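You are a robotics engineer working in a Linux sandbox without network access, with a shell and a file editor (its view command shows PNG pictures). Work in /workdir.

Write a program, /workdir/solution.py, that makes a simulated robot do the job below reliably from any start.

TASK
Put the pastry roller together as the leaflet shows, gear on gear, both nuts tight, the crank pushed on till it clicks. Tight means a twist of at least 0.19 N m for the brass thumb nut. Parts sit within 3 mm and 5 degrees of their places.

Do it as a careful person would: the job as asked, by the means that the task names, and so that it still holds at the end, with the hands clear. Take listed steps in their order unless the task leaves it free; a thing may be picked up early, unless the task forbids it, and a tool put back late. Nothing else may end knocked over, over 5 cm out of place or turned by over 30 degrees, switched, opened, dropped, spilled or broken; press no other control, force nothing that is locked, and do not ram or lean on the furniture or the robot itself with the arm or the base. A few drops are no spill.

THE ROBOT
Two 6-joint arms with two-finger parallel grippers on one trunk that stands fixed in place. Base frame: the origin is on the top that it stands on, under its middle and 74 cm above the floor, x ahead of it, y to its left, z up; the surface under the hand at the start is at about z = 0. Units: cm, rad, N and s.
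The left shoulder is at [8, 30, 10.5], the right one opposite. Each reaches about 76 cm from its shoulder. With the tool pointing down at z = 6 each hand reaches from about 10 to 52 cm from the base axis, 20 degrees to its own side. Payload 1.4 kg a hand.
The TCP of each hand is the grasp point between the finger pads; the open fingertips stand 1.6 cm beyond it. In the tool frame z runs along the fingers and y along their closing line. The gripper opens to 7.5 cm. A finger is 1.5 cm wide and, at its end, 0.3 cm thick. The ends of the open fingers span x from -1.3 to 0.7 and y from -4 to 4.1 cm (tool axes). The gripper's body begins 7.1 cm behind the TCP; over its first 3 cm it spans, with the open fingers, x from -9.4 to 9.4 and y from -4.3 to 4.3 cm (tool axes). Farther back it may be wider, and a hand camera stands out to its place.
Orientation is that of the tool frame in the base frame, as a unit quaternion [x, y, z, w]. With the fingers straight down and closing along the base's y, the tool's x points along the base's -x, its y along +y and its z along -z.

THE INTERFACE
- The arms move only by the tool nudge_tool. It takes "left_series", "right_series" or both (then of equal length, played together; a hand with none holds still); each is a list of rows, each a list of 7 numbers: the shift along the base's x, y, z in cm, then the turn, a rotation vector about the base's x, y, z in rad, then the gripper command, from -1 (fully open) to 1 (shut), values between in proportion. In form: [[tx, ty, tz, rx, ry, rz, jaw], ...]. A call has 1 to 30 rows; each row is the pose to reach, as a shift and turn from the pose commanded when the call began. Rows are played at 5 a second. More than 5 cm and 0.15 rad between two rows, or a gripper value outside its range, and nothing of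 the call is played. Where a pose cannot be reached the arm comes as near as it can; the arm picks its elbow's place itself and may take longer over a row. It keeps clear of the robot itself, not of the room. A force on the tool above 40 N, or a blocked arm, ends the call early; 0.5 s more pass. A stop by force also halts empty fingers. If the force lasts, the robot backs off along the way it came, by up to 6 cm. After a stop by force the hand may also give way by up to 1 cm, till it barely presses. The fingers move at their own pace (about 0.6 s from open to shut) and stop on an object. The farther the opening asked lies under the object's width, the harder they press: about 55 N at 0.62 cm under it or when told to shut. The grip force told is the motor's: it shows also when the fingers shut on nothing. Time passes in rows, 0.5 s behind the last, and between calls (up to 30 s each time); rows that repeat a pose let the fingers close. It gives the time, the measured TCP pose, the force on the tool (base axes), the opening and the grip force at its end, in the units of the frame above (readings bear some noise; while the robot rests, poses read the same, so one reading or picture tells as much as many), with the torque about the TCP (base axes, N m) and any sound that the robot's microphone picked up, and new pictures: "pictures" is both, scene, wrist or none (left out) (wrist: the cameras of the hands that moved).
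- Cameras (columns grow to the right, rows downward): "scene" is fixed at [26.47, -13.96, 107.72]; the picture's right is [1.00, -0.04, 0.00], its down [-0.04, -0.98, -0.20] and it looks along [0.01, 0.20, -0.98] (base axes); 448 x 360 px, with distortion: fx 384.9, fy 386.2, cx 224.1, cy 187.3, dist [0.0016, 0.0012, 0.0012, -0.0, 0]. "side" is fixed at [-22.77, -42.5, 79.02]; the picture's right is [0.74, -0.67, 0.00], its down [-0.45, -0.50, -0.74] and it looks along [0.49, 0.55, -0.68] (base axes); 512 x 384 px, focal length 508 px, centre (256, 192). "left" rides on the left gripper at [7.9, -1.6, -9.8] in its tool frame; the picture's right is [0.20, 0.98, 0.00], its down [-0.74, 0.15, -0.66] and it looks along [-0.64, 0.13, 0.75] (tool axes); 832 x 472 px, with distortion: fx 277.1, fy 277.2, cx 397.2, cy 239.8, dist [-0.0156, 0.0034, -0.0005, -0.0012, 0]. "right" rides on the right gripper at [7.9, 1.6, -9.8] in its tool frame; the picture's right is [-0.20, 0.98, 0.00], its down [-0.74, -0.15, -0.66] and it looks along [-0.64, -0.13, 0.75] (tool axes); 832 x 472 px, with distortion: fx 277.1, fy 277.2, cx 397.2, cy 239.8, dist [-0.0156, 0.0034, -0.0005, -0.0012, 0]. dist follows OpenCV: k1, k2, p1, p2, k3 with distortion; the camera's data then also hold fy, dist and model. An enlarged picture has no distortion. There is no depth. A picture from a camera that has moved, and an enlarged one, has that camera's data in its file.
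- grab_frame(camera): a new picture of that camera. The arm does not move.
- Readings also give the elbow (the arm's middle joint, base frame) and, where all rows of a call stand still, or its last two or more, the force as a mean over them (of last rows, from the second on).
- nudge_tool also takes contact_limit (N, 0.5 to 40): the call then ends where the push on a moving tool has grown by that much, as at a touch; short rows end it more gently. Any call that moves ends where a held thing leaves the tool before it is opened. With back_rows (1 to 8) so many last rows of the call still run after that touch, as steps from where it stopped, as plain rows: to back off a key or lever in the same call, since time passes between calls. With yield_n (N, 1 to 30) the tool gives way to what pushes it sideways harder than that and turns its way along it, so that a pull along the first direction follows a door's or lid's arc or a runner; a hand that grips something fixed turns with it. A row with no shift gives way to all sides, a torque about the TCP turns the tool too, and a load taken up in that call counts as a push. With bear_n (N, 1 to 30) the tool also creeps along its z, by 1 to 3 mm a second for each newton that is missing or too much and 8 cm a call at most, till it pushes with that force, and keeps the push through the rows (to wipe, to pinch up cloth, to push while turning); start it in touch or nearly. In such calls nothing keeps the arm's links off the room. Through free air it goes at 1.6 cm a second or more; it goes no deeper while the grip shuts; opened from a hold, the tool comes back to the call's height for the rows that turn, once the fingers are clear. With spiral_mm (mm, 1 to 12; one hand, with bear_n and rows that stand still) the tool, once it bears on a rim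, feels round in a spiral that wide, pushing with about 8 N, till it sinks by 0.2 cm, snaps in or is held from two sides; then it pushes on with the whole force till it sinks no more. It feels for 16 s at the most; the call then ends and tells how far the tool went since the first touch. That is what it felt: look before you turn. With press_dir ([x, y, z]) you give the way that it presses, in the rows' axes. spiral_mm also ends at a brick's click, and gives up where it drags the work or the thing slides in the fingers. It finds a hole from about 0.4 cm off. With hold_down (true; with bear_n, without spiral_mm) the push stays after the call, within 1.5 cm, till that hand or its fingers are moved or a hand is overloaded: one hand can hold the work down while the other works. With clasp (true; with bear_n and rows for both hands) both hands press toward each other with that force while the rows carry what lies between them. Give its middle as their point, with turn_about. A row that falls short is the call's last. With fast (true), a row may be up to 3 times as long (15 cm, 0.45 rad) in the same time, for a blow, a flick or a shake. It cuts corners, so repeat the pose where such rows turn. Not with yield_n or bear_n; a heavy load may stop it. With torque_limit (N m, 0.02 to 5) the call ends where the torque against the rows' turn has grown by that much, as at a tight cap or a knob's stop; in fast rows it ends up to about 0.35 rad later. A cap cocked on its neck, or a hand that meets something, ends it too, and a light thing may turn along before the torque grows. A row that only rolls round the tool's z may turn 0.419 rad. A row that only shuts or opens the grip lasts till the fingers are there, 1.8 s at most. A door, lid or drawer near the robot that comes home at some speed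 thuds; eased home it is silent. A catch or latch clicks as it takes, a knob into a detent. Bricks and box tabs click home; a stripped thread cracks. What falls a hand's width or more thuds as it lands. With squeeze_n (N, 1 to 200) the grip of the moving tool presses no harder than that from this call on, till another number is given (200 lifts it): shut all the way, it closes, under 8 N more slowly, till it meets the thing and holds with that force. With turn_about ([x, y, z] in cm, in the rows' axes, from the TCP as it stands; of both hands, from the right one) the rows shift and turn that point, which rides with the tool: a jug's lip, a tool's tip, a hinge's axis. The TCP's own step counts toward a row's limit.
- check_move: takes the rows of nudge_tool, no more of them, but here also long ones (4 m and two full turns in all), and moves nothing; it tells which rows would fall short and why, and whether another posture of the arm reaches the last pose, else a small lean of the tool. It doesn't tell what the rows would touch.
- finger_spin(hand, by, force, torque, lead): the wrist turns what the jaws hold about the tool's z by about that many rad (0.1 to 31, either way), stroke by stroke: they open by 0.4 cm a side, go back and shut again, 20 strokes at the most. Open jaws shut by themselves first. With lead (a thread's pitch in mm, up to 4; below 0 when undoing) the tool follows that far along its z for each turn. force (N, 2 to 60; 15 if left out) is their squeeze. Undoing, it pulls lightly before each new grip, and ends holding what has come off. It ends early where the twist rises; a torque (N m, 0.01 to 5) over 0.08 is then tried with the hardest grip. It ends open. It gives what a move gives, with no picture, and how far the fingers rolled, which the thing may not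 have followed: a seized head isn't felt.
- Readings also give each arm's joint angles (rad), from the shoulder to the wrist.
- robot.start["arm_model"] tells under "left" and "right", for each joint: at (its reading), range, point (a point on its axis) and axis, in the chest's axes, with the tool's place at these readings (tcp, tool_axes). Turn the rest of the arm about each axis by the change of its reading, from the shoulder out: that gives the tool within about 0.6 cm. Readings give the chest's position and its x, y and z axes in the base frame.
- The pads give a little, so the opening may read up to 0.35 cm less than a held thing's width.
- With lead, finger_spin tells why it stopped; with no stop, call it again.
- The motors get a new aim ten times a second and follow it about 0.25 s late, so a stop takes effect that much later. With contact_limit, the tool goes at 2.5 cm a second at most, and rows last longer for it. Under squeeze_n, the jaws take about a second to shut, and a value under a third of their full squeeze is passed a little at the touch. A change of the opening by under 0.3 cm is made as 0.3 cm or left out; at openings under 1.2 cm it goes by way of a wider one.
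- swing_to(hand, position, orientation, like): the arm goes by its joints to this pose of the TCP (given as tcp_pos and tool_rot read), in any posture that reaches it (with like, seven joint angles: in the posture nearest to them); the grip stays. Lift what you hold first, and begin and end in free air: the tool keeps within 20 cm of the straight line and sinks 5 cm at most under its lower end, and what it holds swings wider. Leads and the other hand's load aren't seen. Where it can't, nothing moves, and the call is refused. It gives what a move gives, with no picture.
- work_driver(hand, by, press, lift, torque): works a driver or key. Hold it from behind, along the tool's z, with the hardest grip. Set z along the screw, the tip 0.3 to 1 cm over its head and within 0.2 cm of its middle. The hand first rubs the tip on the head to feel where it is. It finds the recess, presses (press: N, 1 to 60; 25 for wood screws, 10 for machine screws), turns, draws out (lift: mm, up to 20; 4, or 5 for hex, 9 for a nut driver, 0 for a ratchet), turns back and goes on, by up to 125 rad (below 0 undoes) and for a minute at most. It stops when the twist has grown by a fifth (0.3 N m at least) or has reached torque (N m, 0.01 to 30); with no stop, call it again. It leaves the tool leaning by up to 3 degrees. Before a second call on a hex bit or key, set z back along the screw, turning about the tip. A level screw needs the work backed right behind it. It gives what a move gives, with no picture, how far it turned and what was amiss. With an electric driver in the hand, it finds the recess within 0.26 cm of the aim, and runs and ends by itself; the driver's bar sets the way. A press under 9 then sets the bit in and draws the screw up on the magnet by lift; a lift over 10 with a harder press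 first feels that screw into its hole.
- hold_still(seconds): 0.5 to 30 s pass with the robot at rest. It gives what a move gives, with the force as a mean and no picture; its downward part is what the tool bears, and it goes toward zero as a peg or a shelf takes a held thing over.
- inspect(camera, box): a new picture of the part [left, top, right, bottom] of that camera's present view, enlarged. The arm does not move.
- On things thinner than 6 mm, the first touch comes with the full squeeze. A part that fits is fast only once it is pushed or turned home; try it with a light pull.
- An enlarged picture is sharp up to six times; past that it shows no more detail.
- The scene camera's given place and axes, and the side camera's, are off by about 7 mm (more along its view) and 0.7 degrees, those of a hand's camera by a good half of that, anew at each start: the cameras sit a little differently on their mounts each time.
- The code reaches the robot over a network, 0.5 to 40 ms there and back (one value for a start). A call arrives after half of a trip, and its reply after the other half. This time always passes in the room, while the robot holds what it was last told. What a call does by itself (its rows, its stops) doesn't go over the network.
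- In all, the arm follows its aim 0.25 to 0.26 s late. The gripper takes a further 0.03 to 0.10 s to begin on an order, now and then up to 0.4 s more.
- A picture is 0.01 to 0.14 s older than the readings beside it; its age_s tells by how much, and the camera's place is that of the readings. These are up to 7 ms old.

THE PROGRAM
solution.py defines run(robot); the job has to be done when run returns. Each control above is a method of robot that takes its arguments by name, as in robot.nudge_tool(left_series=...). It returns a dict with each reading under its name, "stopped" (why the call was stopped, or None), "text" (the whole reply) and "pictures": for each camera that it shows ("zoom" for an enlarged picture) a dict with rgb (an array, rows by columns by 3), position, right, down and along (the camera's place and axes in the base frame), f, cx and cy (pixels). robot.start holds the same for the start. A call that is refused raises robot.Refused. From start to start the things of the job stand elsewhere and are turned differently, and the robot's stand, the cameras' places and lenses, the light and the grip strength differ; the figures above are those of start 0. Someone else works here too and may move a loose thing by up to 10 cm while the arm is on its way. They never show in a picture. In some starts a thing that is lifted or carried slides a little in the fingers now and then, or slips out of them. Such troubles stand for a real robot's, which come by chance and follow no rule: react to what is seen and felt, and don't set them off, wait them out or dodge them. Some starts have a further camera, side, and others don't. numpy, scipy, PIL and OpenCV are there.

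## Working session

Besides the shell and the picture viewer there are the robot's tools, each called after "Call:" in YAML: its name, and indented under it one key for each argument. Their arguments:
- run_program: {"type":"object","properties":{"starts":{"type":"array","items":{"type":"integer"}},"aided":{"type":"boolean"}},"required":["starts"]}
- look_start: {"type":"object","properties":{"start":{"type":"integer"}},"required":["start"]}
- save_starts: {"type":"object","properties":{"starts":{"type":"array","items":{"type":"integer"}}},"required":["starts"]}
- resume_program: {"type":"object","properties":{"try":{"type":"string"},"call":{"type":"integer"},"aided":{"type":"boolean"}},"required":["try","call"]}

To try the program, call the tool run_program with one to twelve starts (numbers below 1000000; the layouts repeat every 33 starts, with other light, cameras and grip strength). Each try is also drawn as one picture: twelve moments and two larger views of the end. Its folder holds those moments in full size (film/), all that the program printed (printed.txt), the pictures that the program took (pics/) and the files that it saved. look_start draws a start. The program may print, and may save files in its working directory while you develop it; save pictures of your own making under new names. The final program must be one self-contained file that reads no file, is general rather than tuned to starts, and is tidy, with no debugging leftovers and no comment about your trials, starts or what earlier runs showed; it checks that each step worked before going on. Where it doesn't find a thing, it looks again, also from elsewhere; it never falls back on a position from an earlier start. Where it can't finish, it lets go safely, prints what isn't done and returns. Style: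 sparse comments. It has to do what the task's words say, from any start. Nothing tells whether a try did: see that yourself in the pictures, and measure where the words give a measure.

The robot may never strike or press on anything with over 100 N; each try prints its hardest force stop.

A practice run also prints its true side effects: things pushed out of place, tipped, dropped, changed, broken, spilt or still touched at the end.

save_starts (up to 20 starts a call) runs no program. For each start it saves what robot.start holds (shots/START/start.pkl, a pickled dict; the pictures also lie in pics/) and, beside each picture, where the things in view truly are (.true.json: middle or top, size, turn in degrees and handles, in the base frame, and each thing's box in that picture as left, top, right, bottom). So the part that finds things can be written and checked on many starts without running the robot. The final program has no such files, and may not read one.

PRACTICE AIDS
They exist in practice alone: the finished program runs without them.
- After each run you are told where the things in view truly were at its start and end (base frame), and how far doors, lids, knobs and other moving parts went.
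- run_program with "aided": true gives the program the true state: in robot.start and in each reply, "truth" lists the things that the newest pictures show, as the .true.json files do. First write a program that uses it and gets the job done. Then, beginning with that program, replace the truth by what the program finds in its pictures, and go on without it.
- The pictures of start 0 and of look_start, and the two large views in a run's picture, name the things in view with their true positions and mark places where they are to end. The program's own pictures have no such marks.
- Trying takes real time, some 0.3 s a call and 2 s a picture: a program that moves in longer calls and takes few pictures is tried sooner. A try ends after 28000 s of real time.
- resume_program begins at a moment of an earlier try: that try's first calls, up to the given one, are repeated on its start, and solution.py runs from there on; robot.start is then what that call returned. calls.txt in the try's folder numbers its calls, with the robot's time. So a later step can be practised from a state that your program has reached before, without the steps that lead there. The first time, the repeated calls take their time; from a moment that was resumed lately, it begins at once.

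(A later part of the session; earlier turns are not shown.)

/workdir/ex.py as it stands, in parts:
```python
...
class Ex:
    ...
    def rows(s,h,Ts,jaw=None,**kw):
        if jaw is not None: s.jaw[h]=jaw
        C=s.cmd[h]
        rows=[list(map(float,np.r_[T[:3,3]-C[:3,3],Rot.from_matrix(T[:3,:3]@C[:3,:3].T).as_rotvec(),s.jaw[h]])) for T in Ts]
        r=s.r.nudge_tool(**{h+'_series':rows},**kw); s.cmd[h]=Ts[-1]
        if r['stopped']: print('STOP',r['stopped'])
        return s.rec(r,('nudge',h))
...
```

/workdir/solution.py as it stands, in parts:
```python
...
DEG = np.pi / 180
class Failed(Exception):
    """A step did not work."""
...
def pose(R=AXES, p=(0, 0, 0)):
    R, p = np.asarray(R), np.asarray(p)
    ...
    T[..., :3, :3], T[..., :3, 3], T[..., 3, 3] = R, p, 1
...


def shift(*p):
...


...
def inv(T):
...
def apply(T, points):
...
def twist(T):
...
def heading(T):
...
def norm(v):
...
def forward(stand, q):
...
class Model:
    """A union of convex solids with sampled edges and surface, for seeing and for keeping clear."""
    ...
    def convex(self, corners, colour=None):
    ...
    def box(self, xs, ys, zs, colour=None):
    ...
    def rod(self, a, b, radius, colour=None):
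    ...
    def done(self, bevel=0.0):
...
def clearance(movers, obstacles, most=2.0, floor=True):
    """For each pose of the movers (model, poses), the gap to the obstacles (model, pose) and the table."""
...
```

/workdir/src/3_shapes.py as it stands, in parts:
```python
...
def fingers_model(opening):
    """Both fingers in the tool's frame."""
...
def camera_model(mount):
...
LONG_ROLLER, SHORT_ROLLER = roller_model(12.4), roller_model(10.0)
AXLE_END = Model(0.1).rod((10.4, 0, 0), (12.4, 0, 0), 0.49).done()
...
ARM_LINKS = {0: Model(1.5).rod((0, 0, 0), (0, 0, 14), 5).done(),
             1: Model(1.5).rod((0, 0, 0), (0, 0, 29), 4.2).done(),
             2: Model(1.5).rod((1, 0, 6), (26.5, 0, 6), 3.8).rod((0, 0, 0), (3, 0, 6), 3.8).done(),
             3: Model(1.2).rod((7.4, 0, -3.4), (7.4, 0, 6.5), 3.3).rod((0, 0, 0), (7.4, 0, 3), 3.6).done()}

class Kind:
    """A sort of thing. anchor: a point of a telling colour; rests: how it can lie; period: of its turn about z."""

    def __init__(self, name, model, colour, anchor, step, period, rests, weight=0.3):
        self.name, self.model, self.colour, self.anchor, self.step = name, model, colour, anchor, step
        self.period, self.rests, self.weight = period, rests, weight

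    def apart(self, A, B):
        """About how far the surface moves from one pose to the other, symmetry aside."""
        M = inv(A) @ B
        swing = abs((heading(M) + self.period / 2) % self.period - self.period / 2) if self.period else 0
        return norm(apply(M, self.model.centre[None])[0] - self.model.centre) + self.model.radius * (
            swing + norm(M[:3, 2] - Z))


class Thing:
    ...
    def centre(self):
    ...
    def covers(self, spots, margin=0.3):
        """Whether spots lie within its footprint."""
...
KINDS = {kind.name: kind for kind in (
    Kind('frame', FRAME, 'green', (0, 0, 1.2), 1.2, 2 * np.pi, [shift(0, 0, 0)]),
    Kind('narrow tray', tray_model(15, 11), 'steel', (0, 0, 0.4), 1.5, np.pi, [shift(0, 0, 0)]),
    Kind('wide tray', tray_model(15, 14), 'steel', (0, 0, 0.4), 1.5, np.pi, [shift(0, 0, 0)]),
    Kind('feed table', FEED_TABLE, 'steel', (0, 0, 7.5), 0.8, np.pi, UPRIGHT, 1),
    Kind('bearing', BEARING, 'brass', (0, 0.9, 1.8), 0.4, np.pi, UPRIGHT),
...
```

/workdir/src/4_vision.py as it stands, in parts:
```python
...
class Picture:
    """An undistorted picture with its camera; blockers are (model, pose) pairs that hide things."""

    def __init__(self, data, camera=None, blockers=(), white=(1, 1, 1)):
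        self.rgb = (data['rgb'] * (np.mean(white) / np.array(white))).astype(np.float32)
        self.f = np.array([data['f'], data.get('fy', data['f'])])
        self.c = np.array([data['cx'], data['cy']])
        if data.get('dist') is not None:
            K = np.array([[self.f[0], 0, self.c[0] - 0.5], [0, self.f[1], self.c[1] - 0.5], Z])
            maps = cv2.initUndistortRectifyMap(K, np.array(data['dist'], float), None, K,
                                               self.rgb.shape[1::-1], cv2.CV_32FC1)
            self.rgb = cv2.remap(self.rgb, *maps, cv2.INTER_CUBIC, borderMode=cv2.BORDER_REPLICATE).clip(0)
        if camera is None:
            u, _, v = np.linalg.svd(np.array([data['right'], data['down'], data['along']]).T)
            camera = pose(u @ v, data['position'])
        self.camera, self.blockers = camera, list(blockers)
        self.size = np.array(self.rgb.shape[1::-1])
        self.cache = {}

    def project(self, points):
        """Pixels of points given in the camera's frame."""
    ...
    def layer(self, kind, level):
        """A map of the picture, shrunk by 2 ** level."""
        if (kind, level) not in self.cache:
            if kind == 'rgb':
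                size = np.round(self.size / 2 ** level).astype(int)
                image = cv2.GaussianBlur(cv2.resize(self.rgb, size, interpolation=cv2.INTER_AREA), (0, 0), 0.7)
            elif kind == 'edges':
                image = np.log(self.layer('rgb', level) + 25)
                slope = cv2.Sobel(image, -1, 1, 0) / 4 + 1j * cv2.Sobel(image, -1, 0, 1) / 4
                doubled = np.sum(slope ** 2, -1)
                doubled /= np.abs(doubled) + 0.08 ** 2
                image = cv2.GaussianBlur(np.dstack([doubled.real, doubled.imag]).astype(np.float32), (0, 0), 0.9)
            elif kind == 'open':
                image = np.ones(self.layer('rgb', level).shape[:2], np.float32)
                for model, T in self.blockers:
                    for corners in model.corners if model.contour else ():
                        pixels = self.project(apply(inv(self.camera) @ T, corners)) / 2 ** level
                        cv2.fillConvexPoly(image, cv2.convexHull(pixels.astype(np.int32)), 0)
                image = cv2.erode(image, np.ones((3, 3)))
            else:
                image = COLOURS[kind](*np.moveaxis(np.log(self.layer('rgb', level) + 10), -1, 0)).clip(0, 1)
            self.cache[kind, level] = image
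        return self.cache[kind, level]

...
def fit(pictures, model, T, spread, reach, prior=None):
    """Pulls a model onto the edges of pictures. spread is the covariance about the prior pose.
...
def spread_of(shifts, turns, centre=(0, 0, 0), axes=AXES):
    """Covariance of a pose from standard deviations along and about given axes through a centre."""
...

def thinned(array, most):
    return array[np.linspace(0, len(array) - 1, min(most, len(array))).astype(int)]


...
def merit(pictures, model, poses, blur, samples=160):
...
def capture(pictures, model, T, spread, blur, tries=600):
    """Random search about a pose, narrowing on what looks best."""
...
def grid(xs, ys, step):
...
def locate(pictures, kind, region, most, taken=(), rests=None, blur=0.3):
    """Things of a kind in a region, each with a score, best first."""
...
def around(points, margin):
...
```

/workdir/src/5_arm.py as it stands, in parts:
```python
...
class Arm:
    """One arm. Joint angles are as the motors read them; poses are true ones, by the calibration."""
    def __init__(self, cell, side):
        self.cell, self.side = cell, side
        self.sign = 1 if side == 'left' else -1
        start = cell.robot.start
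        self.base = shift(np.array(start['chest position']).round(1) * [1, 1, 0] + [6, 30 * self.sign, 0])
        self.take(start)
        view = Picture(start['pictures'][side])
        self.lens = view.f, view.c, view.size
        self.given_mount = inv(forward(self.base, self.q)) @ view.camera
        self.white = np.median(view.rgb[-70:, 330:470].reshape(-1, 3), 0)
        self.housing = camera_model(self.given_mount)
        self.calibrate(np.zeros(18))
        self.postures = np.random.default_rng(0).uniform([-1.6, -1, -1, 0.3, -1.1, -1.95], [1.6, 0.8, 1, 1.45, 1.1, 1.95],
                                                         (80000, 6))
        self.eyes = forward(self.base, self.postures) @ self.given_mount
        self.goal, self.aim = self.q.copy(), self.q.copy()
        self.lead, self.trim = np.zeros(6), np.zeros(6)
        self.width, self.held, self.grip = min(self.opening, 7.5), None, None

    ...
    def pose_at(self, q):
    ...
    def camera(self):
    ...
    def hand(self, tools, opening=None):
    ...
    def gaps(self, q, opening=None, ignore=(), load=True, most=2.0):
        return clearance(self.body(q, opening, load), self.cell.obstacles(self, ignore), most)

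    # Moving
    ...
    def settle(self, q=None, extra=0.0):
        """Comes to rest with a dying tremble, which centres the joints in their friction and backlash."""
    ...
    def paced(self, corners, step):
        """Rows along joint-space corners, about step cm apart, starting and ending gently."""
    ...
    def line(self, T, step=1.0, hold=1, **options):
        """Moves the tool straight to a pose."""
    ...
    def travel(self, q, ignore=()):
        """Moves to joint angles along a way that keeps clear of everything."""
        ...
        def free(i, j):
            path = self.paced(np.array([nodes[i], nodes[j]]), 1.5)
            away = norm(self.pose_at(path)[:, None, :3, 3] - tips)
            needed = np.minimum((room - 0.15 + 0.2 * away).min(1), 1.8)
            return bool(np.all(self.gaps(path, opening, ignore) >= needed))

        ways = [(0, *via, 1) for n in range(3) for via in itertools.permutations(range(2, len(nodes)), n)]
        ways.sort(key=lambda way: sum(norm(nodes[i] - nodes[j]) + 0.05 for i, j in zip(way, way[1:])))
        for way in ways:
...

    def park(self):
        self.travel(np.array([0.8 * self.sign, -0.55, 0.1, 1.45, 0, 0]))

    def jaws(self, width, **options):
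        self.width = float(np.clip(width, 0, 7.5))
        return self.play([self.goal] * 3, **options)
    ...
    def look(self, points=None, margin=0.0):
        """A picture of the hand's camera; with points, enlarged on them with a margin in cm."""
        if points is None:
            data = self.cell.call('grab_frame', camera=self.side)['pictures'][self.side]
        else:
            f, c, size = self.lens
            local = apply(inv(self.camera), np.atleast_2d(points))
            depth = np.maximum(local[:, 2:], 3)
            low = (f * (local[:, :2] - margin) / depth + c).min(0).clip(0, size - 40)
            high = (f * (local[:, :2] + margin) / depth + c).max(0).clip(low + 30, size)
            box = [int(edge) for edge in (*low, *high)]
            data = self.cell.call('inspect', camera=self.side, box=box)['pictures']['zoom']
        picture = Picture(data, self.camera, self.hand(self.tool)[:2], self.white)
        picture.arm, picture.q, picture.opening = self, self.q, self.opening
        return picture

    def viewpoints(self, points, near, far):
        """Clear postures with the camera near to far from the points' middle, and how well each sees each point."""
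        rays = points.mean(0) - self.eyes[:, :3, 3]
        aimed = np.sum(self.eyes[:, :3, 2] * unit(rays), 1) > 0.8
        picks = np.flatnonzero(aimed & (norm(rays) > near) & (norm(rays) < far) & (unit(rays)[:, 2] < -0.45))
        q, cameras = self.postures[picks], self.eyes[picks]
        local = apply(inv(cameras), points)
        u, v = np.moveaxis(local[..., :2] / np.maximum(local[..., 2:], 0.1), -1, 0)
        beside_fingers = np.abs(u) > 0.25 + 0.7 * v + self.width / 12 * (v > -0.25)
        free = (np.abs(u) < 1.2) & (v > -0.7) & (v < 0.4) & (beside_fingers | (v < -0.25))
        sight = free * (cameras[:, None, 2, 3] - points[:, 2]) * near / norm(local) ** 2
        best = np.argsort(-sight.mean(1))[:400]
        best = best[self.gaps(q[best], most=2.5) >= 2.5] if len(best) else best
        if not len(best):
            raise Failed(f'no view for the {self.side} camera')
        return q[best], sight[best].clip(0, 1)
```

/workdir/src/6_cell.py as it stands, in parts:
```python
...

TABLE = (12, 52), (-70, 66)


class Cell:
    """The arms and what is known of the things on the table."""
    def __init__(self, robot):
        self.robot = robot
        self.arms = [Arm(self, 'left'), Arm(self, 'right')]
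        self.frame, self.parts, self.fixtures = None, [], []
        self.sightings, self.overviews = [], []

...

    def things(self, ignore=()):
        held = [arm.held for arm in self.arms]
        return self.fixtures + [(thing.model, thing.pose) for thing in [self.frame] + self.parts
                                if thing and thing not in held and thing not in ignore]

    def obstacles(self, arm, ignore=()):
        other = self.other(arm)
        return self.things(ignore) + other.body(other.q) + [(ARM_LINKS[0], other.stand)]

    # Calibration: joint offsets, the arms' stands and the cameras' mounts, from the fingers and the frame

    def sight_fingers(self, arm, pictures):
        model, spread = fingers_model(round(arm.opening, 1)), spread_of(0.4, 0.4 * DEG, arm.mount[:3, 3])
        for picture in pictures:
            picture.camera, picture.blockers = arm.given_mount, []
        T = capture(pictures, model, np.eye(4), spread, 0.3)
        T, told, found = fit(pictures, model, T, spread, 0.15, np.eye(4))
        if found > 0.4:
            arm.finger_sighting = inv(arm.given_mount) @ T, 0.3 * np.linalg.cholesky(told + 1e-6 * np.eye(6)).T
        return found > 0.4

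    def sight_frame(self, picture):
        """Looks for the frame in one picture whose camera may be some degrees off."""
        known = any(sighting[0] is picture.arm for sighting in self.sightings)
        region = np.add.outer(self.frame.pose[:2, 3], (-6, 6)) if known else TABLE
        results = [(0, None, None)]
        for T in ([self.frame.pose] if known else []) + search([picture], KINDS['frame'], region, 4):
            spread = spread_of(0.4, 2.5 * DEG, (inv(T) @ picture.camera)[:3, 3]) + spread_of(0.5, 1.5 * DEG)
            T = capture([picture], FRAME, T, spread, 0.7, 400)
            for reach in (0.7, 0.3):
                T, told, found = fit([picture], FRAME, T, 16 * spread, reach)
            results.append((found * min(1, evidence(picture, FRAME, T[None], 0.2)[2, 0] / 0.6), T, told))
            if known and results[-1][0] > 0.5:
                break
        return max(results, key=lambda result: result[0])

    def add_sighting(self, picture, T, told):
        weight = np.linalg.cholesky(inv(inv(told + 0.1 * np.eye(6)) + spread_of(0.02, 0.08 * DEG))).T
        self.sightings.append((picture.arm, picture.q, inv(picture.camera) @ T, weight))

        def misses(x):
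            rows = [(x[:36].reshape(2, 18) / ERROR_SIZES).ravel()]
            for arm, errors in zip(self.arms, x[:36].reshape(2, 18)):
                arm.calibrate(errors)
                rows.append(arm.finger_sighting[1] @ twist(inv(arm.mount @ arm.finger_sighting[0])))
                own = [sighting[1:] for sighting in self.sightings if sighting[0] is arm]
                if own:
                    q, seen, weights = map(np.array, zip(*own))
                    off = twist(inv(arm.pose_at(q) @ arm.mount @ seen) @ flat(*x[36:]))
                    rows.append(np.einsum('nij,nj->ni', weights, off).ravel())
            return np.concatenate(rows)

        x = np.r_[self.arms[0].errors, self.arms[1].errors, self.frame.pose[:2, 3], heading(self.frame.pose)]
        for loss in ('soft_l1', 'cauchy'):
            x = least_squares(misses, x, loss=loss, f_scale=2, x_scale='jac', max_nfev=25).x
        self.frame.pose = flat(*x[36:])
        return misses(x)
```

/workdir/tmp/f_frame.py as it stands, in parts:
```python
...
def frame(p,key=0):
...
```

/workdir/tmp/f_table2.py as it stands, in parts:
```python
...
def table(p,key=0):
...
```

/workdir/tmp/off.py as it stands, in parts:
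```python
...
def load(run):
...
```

View /workdir/tmp/a.png

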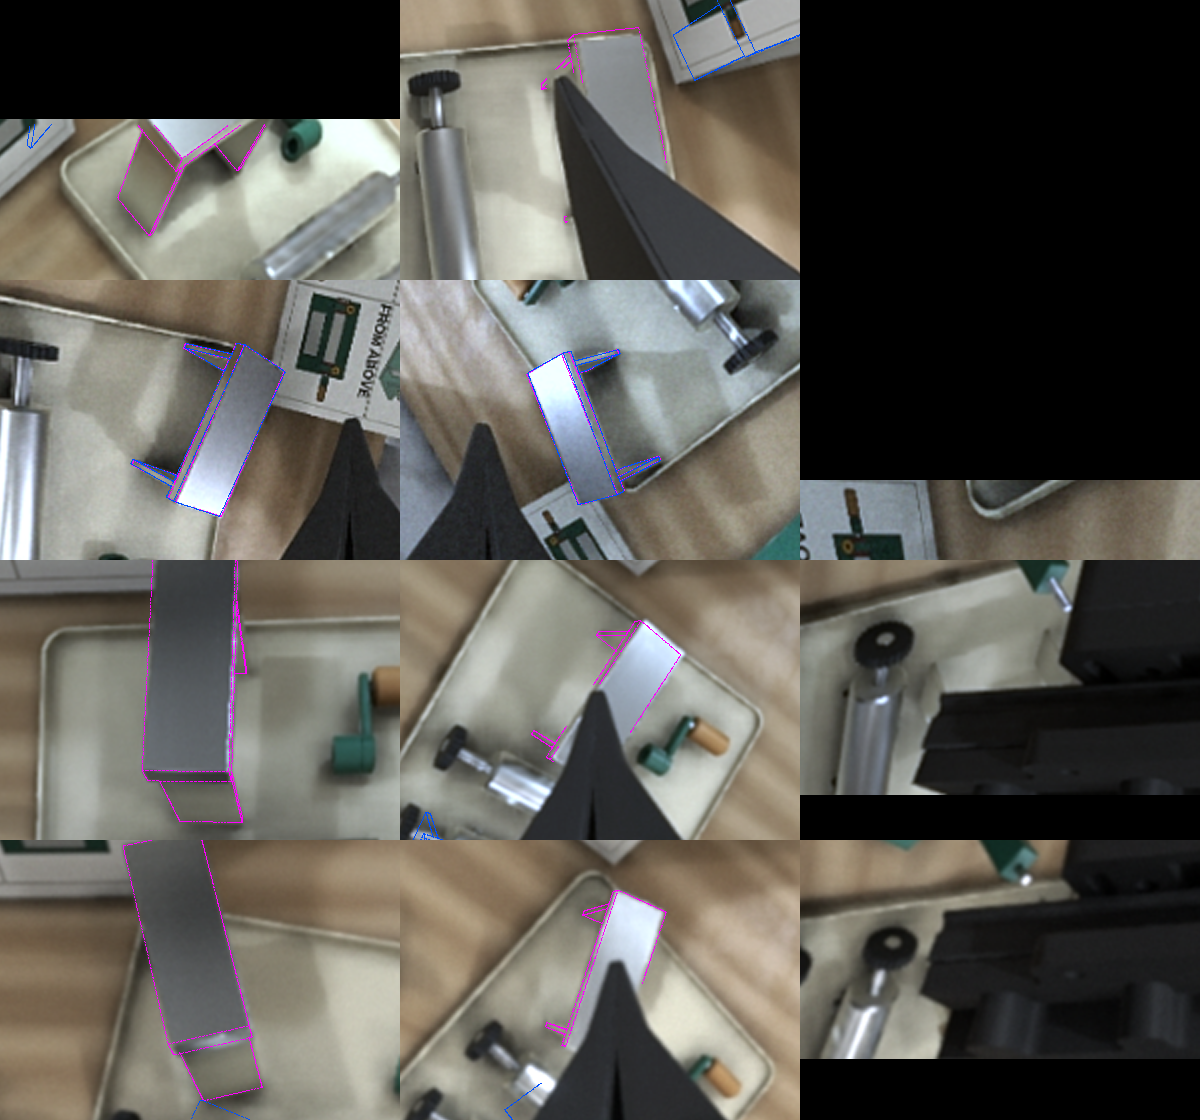

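```bash
cd /workdir && python - <<'E'
s=open('src/4_vision.py').read()
s=s.replace("for corners in model.corners if model.contour else ():","for corners in model.corners[:8 if model.contour else 1] if model.halo > 0.1 else ():")
s=s.replace('''                for model, T in self.blockers:
                    for corners in model.corners[:8 if model.contour else 1] if model.halo > 0.1 else ():
                        pixels = self.project(apply(inv(self.camera) @ T, corners)) / 2 ** level
                        cv2.fillConvexPoly(image, cv2.convexHull(pixels.astype(np.int32)), 0)
''','''                for model, T in self.hand:
                    for corners in model.corners[:6 if model.contour else 1]:
                        pixels = self.project(apply(inv(self.camera) @ T, corners)) / 2 ** level
                        cv2.fillConvexPoly(image, cv2.convexHull(pixels.astype(np.int32)), 0)
''')
s=s.replace("def __init__(self, data, camera=None, blockers=(), white=(1, 1, 1)):","def __init__(self, data, camera=None, hand=(), white=(1, 1, 1)):")
s=s.replace("self.camera, self.blockers = camera, list(blockers)","self.camera, self.hand, self.blockers = camera, list(hand), []")
s=s.replace("        for model, T in self.blockers:\n            own","        for model, T in self.hand + self.blockers:\n            own")
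s=s.replace('"""An undistorted picture with its camera; blockers are (model, pose) pairs that hide things."""','"""An undistorted picture with its camera. hand and blockers: (model, pose) pairs that hide things."""')
open('src/4_vision.py','w').write(s)

s=open('src/3_shapes.py').read()
s=s.replace('''             2: Model(1.5).rod((1, 0, 6), (26.5, 0, 6), 3.8).rod((0, 0, 0), (3, 0, 6), 3.8).done(),''','''             2: Model(1.5).rod((1, 0, 6), (26.5, 0, 6), 3.8).rod((0, 0, -2), (3, 0, 8), 5).done(),''')
s=s.replace('''

class Kind:''','''TRUNK = Model(1.5).rod((0.5, 0, 0), (0.5, 0, 6), 4.8).rod((0.5, 0, 6), (-20, 0, 60), 2.5)
TRUNK.box((2.3, 9.7), (20, 40), (0, 2)).box((2.3, 9.7), (-40, -20), (0, 2)).done()
FAR_SIDE = Model(3).convex([(x, y, z) for x, z in ((50, 0), (70, 0), (68, 28)) for y in (-70, 70)]).done()
UNSEEN = Model(3).box((17, 70), (-70, 70), (0, 16)).box((47, 70), (-70, 70), (0, 26)).done()


class Kind:''')
open('src/3_shapes.py','w').write(s)

s=open('src/5_arm.py').read()
s=s.replace('''        return clearance(self.body(q, opening, load), self.cell.obstacles(self, ignore), most)
''','''        """For each posture, the least gap to the things, the table and the robot itself."""
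        body, other = self.body(q, opening, load), self.cell.other(self)
        rest = other.body(other.q) + [(ARM_LINKS[0], other.stand)]
        return np.minimum.reduce([clearance(body, self.cell.things(ignore), most), clearance(body, rest, most + 3) - 3,
                                  clearance(body[:3], [(ARM_LINKS[0], self.stand)], most)])
''')
s=s.replace('''            path = self.paced(np.array([nodes[i], nodes[j]]), 1.5)
            away = norm(self.pose_at(path)[:, None, :3, 3] - tips)
            needed = np.minimum((room - 0.15 + 0.2 * away).min(1), 1.8)
            return bool(np.all(self.gaps(path, opening, ignore) >= needed))
''','''            path = self.paced(np.array([nodes[i], nodes[j]]), 1.5)
            places = self.pose_at(path)[:, :3, 3]
            away = norm(places[:, None] - tips)
            high = places[:, 2] >= np.minimum((tips[:, 2] - 1 + 0.3 * away).min(1), 11)
            needed = np.minimum((room - 0.15 + 0.2 * away).min(1), 1.8)
            return high.all() and np.all(self.gaps(path, opening, ignore) >= needed)
''')
s=s.replace("np.array([0.8 * self.sign, -0.55, 0.1, 1.45, 0, 0])","np.array([1.0 * self.sign, -0.3, -0.05, 1.35, 0, 0])")
s=s.replace("uniform([-1.6, -1, -1, 0.3, -1.1, -1.95], [1.6, 0.8, 1, 1.45, 1.1, 1.95],","uniform([-1.4, -1, -1, 0.3, -1.1, -1.95], [1.4, 0.8, 1, 1.45, 1.1, 1.95],")
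s=s.replace('''        picture = Picture(data, self.camera, self.hand(self.tool)[:2], self.white)
        picture.arm, picture.q, picture.opening = self, self.q, self.opening
        return picture
''','''        picture = Picture(data, self.camera, self.hand(self.tool)[:2], self.white)
        picture.arm, picture.q = self, self.q
        return picture

    def update(self, picture):
        """Places one of its pictures anew, by the present calibration."""
        tool = self.pose_at(picture.q)
        picture.camera, picture.hand = tool @ self.mount, [(model, tool) for model, _ in picture.hand]
''')
s=s.replace('''    def viewpoints(self, points, near, far):
        """Clear postures with the camera near to far from the points' middle, and how well each sees each point."""
''','''    def face(self, points, near, far, variety=0.0):
        """Goes where the camera, near to far away, sees points well; variety favours postures not used before."""
''')
s=s.replace('''        sight = free * (cameras[:, None, 2, 3] - points[:, 2]) * near / norm(local) ** 2
        best = np.argsort(-sight.mean(1))[:400]
        best = best[self.gaps(q[best], most=2.5) >= 2.5] if len(best) else best
        if not len(best):
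            raise Failed(f'no view for the {self.side} camera')
        return q[best], sight[best].clip(0, 1)
''','''        sight = np.mean(free * (cameras[:, None, 2, 3] - points[:, 2]) * near / norm(local) ** 2, 1) * free.mean(1)
        used = np.array(self.used or [picks[:1]]).ravel()
        novelty = norm(q[:, None] - self.postures[used]) + norm(cameras[:, None, :3, 3] - self.eyes[used, :3, 3]) / 12
        score = sight + variety * novelty.min(1, initial=4) * (sight > 0.2) - 0.02 * norm(q - self.goal)
        order = np.argsort(-score)[:400]
        order = order[self.gaps(q[order], most=2.5) >= 2.5] if len(order) else order
        if not len(order):
            raise Failed(f'no view for the {self.side} camera')
        self.used.append(picks[order[0]])
        self.travel(q[order[0]])
        self.settle()
''').replace("        used = np.array(self.used or [picks[:1]]).ravel()\n","").replace("self.postures[used]) + norm(cameras[:, None, :3, 3] - self.eyes[used, :3, 3]) / 12","self.postures[self.used])\n        novelty += norm(cameras[:, None, :3, 3] - self.eyes[self.used, :3, 3]) / 12")
s=s.replace("        self.eyes = forward(self.base, self.postures) @ self.given_mount\n","        self.eyes, self.used = forward(self.base, self.postures) @ self.given_mount, []\n")
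open('src/5_arm.py','w').write(s)

s=open('src/6_cell.py').read()
a=s.index("    def things(");b=s.index("    # Calibration")
s=s[:a]+'''    def things(self, ignore=()):
        """The model and pose of all that stands on the table."""
        ignore = [None, *ignore] + [arm.held for arm in self.arms]
        return [(model, np.eye(4)) for model in self.fixtures] + [
            (thing.model, thing.pose) for thing in [self.frame] + self.trays + self.parts if thing not in ignore]

'''+s[b:]
s=s.replace("self.frame, self.parts, self.fixtures = None, [], []\n        self.sightings, self.overviews = [], []","self.frame, self.trays, self.parts, self.fixtures = None, [], [], [TRUNK, UNSEEN]\n        self.sightings = []")
a=s.index("    def sight_fingers(");b=s.index("    def sight_frame(")
s=s[:a]+'''    def sight_fingers(self, arm):
        tips = np.array([(0, side * y, z) for side in (-1, 1) for y, z in ((4, 1.6), (5, -3))])
        picture, model = arm.look(apply(arm.tool, tips), 1.2), fingers_model(round(arm.opening, 1))
        picture.camera, picture.hand = arm.given_mount, []
        spread = spread_of(0.4, 0.4 * DEG, arm.mount[:3, 3])
        T = capture([picture], model, np.eye(4), spread, 0.3)
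        T, told, found = fit([picture], model, T, spread, 0.15, np.eye(4))
        if found > 0.5:
            arm.finger_sighting = inv(arm.given_mount) @ T, weight_of(told, 0.04, 0.3 * DEG)
            arm.width = 0.0

'''+s[b:]
s=s.replace("        known = any(sighting[0] is picture.arm for sighting in self.sightings)\n","        picture.arm.update(picture)\n        known = picture.arm.sightings\n")
s=s.replace('''        return max(results, key=lambda result: result[0])

    def add_sighting(self, picture, T, told):
        weight = np.linalg.cholesky(inv(inv(told + 0.1 * np.eye(6)) + spread_of(0.02, 0.08 * DEG))).T
        self.sightings.append((picture.arm, picture.q, inv(picture.camera) @ T, weight))

''','''        found, T, told = max(results, key=lambda result: result[0])
        if found > 0.45:
            picture.arm.sightings.append((picture.q, inv(picture.camera) @ T, weight_of(told, 0.04, 0.12 * DEG)))
            self.frame = self.frame or Thing(KINDS['frame'], T)
            self.calibrate()

    def calibrate(self):
''')
s=s.replace('''                rows.append(arm.finger_sighting[1] @ twist(inv(arm.mount @ arm.finger_sighting[0])))
                own = [sighting[1:] for sighting in self.sightings if sighting[0] is arm]
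                if own:
                    q, seen, weights = map(np.array, zip(*own))
''','''                if arm.finger_sighting:
                    rows.append(arm.finger_sighting[1] @ twist(inv(arm.mount @ arm.finger_sighting[0])))
                if arm.sightings:
                    q, seen, weights = map(np.array, zip(*arm.sightings))
''')
s=s.replace("\n        self.sightings = []","")
s=s.replace('''        return misses(x)
''','''        misses(x)

    # Survey

    def survey(self):
        for arm in self.arms:
            arm.line(shift(0, 0, max(2, 22 - arm.tool[2, 3])) @ arm.tool, 2.5)
        for arm in self.arms:
            arm.park()
        pictures = self.look_over(0)
        for _ in range(2):
            pictures += [] if self.frame else self.look_over(0.2)
        if not self.frame:
            raise Failed('the frame was not found')
        for arm in self.arms:
            for _ in range(12):
                if len(arm.sightings) < 7 or not arm.finger_sighting:
                    arm.face(thinned(self.frame.points, 30), 24, 38, 0.4)
                    if not arm.finger_sighting:
                        self.sight_fingers(arm)
                    self.sight_frame(arm.look(self.frame.points if arm.sightings else None, 2))
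            arm.park()
            if len(arm.sightings) < 4:
                raise Failed(f'the {arm.side} camera could not make out the frame')
        for picture in pictures:
            picture.arm.update(picture)
        self.find_parts(pictures)
        self.fixtures = [TRUNK, FAR_SIDE]

    def look_over(self, variety):
        pictures = []
        for arm in self.arms:
            for y in (48, 26, 6):
                spots = grid((18, 50), (y - 18, y + 19), 6) * [1, arm.sign]
                arm.face(np.c_[spots, np.ones(len(spots))], 34, 48, variety)
                if not arm.finger_sighting:
                    self.sight_fingers(arm)
                    arm.settle()
                pictures.append(arm.look())
            arm.park()
        for picture in pictures[::-1]:
            self.sight_frame(picture)
        return pictures

    def nearer(self, point):
        return min(self.arms, key=lambda arm: norm(arm.stand[:2, 3] - point[:2]))

    def view(self, region, count):
        """Pictures of a region of the table from fresh viewpoints."""
        spots = grid(*region, 5)
        points = np.vstack([np.c_[spots, np.full(len(spots), z)] for z in (0, 5)])
        arm, pictures = self.nearer(region.mean(1)), []
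        self.other(arm).park()
        for _ in range(count):
            arm.face(points, 30, 45, 0.08)
            pictures.append(arm.look(points, 3))
        return pictures

    def find_parts(self, overviews):
        for name, contents in TRAYS.items():
            trays = locate(overviews, KINDS[name], ((22, 44), TABLE[1]), 4, [self.frame] + self.trays, blur=0.5)
            self.trays += [tray for tray in trays[:1] if tray.score > 0.55]
            region = around(trays[0].points, 0) if trays else np.array(TABLE)
            pictures, wanted = [], list(contents)
            for margin in (0, 5, 12, 40):
                region = np.clip(region + [-margin, margin], *np.array(TABLE).T[..., None])
                pictures += self.view(region, 2) + (overviews if margin == 12 else [])
                wanted = [name for name in wanted if not self.find(KINDS[name], pictures, region)]
                if not wanted:
                    break
            else:
                raise Failed(f'not found: {", ".join(wanted)}')
            if 'short roller' in contents:
                rollers = [part for part in self.parts if part.kind.name == 'short roller']
                longer = max(rollers, key=lambda part: merit(pictures, AXLE_END, part.pose[None], 0.2)[0])
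                longer.kind, longer.model = KINDS['long roller'], LONG_ROLLER

    def find(self, kind, pictures, region):
        known = [self.frame] + self.parts
        for thing in locate(pictures, kind, region, 6, known):
            if thing.score > kind.least and not any(other.covers(thing.centre) for other in known):
                self.parts.append(thing)
                return True
        return False
''')
s=s.replace('''TABLE = (12, 52), (-70, 66)
''','''TABLE = (12, 52), (-70, 66)
TRAYS = {'wide tray': ['short roller', 'short roller', 'crank', 'feed table'],
         'narrow tray': [name for name in ('nut', 'cap', 'pressure block', 'spacer', 'bearing') for _ in range(2)]}
''')
open('src/6_cell.py','w').write(s)
s=open('src/5_arm.py').read()
s=s.replace("        self.calibrate(np.zeros(18))\n","        self.sightings, self.finger_sighting = [], None\n        self.calibrate(np.zeros(18))\n")
s=s.replace('''    def park(self):
        self.travel(np.array([1.0 * self.sign, -0.3, -0.05, 1.35, 0, 0]))
''','''    def park(self):
        q = np.array([1.0 * self.sign, -0.3, -0.05, 1.35, 0, 0])
        if norm(q - self.goal) > 0.1:
            self.travel(q)
''')
open('src/5_arm.py','w').write(s)
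s=open('src/4_vision.py').read()
s=s.replace('''def thinned(''','''def weight_of(told, shifts, turns):
    """Scales a pose's error to units of its noise: that of the fit, and some more."""
    return np.linalg.cholesky(inv(inv(told + 0.1 * np.eye(6)) + spread_of(shifts, turns))).T


def thinned(''')
open('src/4_vision.py','w').write(s)
s=open('src/3_shapes.py').read()
s=s.replace("self.period, self.rests, self.weight = period, rests, weight","self.period, self.rests, self.weight, self.least = period, rests, weight, 0.45")
open('src/3_shapes.py','w').write(s)
E
cat > tmp/dev_base.py <<'E'


# ---- development only
import pickle, time, os, traceback
np.set_printoptions(precision=2, suppress=True, linewidth=200)
NAMES={'brass bearing':'bearing','spacer block':'spacer','pressure block':'pressure block','long-axle roller':'long roller','short-axle roller':'short roller','feed table':'feed table','cheek cap':'cap','crank':'crank','brass thumb nut':'nut','dough roller frame':'frame'}
LOG = {'calls': 0, 'time': 0.0, 'pics': [], 'truth': None}
_call, _look = Cell.call, Arm.look
def call(self, name, **kw):
    r = _call(self, name, **kw); LOG['calls'] += 1; LOG['time'] = r.get('time', LOG['time'])
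    for k, p in (r.get('pictures') or {}).items(): LOG['last'] = p
    if r.get('truth'): LOG['truth'] = r['truth']
    if r.get('stopped') or 'ound' in str(r.get('text'))and 'sound' in str(r.get('text')).lower(): say('  !', name, r.get('stopped'), [l for l in r['text'].split('\n') if 'sound' in l.lower()])
    return r
def look(self, *a, **k):
    p = _look(self, *a, **k); n = len(LOG['pics']); LOG['pics'].append(n); p.number = LOG['calls']
    os.makedirs('shots', exist_ok=True)
    d = dict(LOG['last']); d['rgb'] = cv2.imencode('.png', np.asarray(d['rgb'], np.uint8))[1]
    pickle.dump(dict(data=d, side=self.side, q=self.q, opening=self.opening, camera=self.camera, tool=self.tool, white=self.white, truth=LOG['last'] and LOG['truth'],
        held=self.held and (self.held.kind.name, self.grip), things=[(t.kind.name, t.pose) for t in [self.cell.frame] + self.cell.parts if t and t is not self.held]), open('shots/%04d.pkl' % LOG['calls'], 'wb'))
    return p
Cell.call, Arm.look = call, look
def say(*a): print('[%d %.0fs]' % (LOG['calls'], LOG['time']), *a, flush=True)
def save(c, name=''):
    th = lambda t: {**{k: v for k, v in t.__dict__.items() if k not in ('kind', 'model')}, 'kind': t.kind.name}
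    keep = 'errors goal aim lead trim width grip white given_mount used lens base'.split()
    st = dict(frame=th(c.frame), trays=[th(t) for t in c.trays], parts=[th(t) for t in c.parts], calls=LOG['calls'],
              arms=[{**{k: getattr(a, k) for k in keep}, 'q': a.q, 'opening': a.opening, 'held': a.held and c.parts.index(a.held)} for a in c.arms])
    pickle.dump(st, open('state_%d.pkl' % LOG['calls'], 'wb')); say('saved', name)
def restore(robot, path):
    st = pickle.load(open(path, 'rb')); now = robot.start
    class Fake: start = pickle.load(open('/workdir/shots/0/start.pkl', 'rb'))
    c = Cell(Fake); c.robot = robot; c.fixtures = [TRUNK, FAR_SIDE]; LOG['calls'] = st['calls']
    def th(d):
        t = Thing(KINDS[d['kind']], d['pose']); t.__dict__.update({k: v for k, v in d.items() if k != 'kind'}); return t
    c.frame, c.trays, c.parts = th(st['frame']), [th(d) for d in st['trays']], [th(d) for d in st['parts']]
    for a, d in zip(c.arms, st['arms']):
        a.__dict__.update(d); a.calibrate(a.errors); a.held = None if d['held'] is None else c.parts[d['held']]
        a.housing = camera_model(a.given_mount); a.finger_sighting = True
    return c
E
cat > tmp/dev_run.py <<'E'

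def run(robot):
    c = Cell(robot); t0 = time.process_time()
    try:
        c.survey()
    finally:
        save(c); say('cpu', time.process_time() - t0, [len(a.sightings) for a in c.arms], c.frame.pose[:2, 3], round(heading(c.frame.pose) / DEG, 1))
        print(' '.join(f'{t.kind.name[:5]}{t.centre[:2].round(0).astype(int)}{t.score:.2f}' for t in c.trays + c.parts))
E
cat > build.sh <<'E'
#!/bin/sh
cd /workdir
if [ "$1" = final ]; then cat src/*.py > solution.py; else cat src/*.py tmp/dev_base.py ${1:-tmp/dev_run.py} > solution.py; fi
python -m py_compile solution.py
E
chmod +x build.sh; ./build.sh
```

```text
(no output)
```

Call:
run_program:
  starts: [0,29]

```text
start 0: the program ran to its end; ended at 283 s after 89 calls; force stops 0; side effects: none; picture: runs/013_start0/film.png
truly, at the start (base frame, cm): dough roller frame middle [37.4, 11.5, 7.8], turned -179.0 degrees; brass bearing middle [24.0, 43.4, 1.3], turned -90.0 degrees; brass bearing middle [30.8, 43.4, 1.3], turned -90.0 degrees; spacer block middle [24.0, 37.0, 2.3], turned -90.0 degrees; spacer block middle [30.8, 37.0, 2.3], turned -90.0 degrees; pressure block middle [24.0, 30.6, 1.1], turned -90.0 degrees; pressure block middle [30.8, 30.6, 1.1], turned -90.0 degrees; long-axle roller middle [30.3, -18.1, 2.3], turned 172.0 degrees; short-axle roller middle [23.5, -15.9, 2.3], turned 171.0 degrees; feed table middle [41.5, -14.1, 4.2], turned -98.0 degrees; cheek cap middle [41.5, 43.6, 1.0], turned -90.0 degrees; cheek cap middle [41.5, 37.8, 1.0], turned -90.0 degrees; crank middle [38.8, -26.9, 1.5], turned -8.0 degrees; brass thumb nut middle [38.0, 31.0, 1.2], turned -90.0 degrees; brass thumb nut middle [44.5, 31.0, 1.2], turned -90.0 degrees; grey tray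 middle [34.5, 37.0, 0.6], turned -90.0 degrees
truly, at the end (base frame, cm): dough roller frame middle [37.4, 11.5, 7.8], turned -179.0 degrees; brass bearing middle [24.0, 43.4, 1.3], turned -90.0 degrees; brass bearing middle [30.8, 43.4, 1.3], turned -90.0 degrees; spacer block middle [24.0, 37.0, 2.3], turned -90.0 degrees; spacer block middle [30.8, 37.0, 2.3], turned -90.0 degrees; pressure block middle [24.0, 30.6, 1.1], turned -90.0 degrees; pressure block middle [30.8, 30.6, 1.1], turned -90.0 degrees; long-axle roller middle [30.3, -18.1, 2.3], turned 172.0 degrees; short-axle roller middle [23.5, -15.9, 2.3], turned 171.0 degrees; feed table middle [41.5, -14.1, 4.2], turned -98.0 degrees; cheek cap middle [41.5, 43.6, 1.0], turned -90.0 degrees; cheek cap middle [41.5, 37.8, 1.0], turned -90.0 degrees; crank middle [38.8, -26.9, 1.5], turned -8.0 degrees; brass thumb nut middle [38.0, 31.0, 1.2], turned -90.0 degrees; brass thumb nut middle [44.5, 31.0, 1.2], turned -90.0 degrees; yellow t-shirt middle [21.2, -50.0, 2.2], its own corners (two of the hem, then the upper outer ends) [[16.1, -52.3, 0.3], [21.6, -49.4, 0.2], [24.4, -56.2, 0.1], [16.8, -38.5, 0.2]], the middle of its top edge [25.7, -46.5, 0.2], 22% lying open
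[89 284s] saved 
[89 284s] cpu 40.477290177 [7, 7] [37.68 11.91] -178.8
wide [ 32 -18]0.84 narro[34 38]1.05 long [ 31 -18]0.81 short[ 24 -16]0.80 crank[ 39 -27]0.66 feed [ 42 -14]0.77 nut[38 31]0.97 nut[45 32]0.96 cap[42 38]1.00 cap[42 44]0.98 press[31 31]0.90 press[24 31]0.89 space[24 37]0.84 space[31 37]0.83 beari[24 44]0.64 beari[31 44]0.57

start 29: the program crashed; ended at 497 s after 129 calls; force stops 0; side effects: none; picture: runs/013_start29/film.png
truly, at the start (base frame, cm): dough roller frame middle [29.0, -18.7, 7.8], turned -40.0 degrees; brass bearing middle [24.0, 13.4, 1.3], turned -90.0 degrees; brass bearing middle [30.8, 13.4, 1.3], turned -90.0 degrees; spacer block middle [24.0, 7.0, 2.3], turned -90.0 degrees; spacer block middle [30.8, 7.0, 2.3], turned -90.0 degrees; pressure block middle [24.0, 0.6, 1.1], turned -90.0 degrees; pressure block middle [30.8, 0.6, 1.1], turned -90.0 degrees; long-axle roller middle [29.8, -49.4, 2.3], turned 168.0 degrees; short-axle roller middle [23.2, -46.8, 2.3], turned 169.0 degrees; feed table middle [40.9, -43.4, 4.2], turned 12.0 degrees; cheek cap middle [41.5, 13.6, 1.0], turned -90.0 degrees; cheek cap middle [41.5, 7.8, 1.0], turned -90.0 degrees; crank middle [37.7, -58.7, 1.5], turned -12.0 degrees; brass thumb nut middle [38.0, 1.0, 1.2], turned -90.0 degrees; brass thumb nut middle [44.5, 1.0, 1.2], turned -90.0 degrees; roller leaflet middle [60.0, -20.0, 13.3], turned -90.0 degrees
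truly, at the end (base frame, cm): dough roller frame middle [29.0, -18.7, 7.8], turned -40.0 degrees; brass bearing middle [24.0, 13.4, 1.3], turned -90.0 degrees; brass bearing middle [30.8, 13.4, 1.3], turned -90.0 degrees; spacer block middle [24.0, 7.0, 2.3], turned -90.0 degrees; spacer block middle [30.8, 7.0, 2.3], turned -90.0 degrees; pressure block middle [24.0, 0.6, 1.1], turned -90.0 degrees; pressure block middle [30.8, 0.6, 1.1], turned -90.0 degrees; long-axle roller middle [29.8, -49.4, 2.3], turned 168.0 degrees; short-axle roller middle [23.2, -46.8, 2.3], turned 169.0 degrees; feed table middle [40.9, -43.4, 4.2], turned 12.0 degrees; cheek cap middle [41.5, 13.6, 1.0], turned -90.0 degrees; cheek cap middle [41.5, 7.8, 1.0], turned -90.0 degrees; crank middle [37.7, -58.7, 1.5], turned -12.0 degrees; brass thumb nut middle [38.0, 1.0, 1.2], turned -90.0 degrees; brass thumb nut middle [44.5, 1.0, 1.2], turned -90.0 degrees; cream tray middle [31.7, -49.8, 0.6], turned -102.0 degrees
[129 496s] saved 
[129 496s] cpu 166.91621610800001 [7, 7] [ 29.5  -17.62] -38.5
wide [34  6]0.74 narro[26 31]0.66 short[59  3]0.57 feed [47  2]0.49 long [51 -5]0.48 crank[ 39 -57]0.51 nut[34 43]0.54 nut[31 15]0.67 cap[40 15]0.83 beari[23 15]0.71 cap[41  9]0.83 press[24  2]0.71 press[31  2]0.63 space[24  8]0.75 space[30  8]0.75
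Traceback (most recent call last):
  File "solution.py", line 1132, in run
    c.survey()
    ~~~~~~~~^^
  File "solution.py", line 1030, in survey
    self.find_parts(pictures)
    ~~~~~~~~~~~~~~~^^^^^^^^^^
  File "solution.py", line 1075, in find_parts
    raise Failed(f'not found: {", ".join(wanted)}')
<run_path>.Failed: not found: bearing
```

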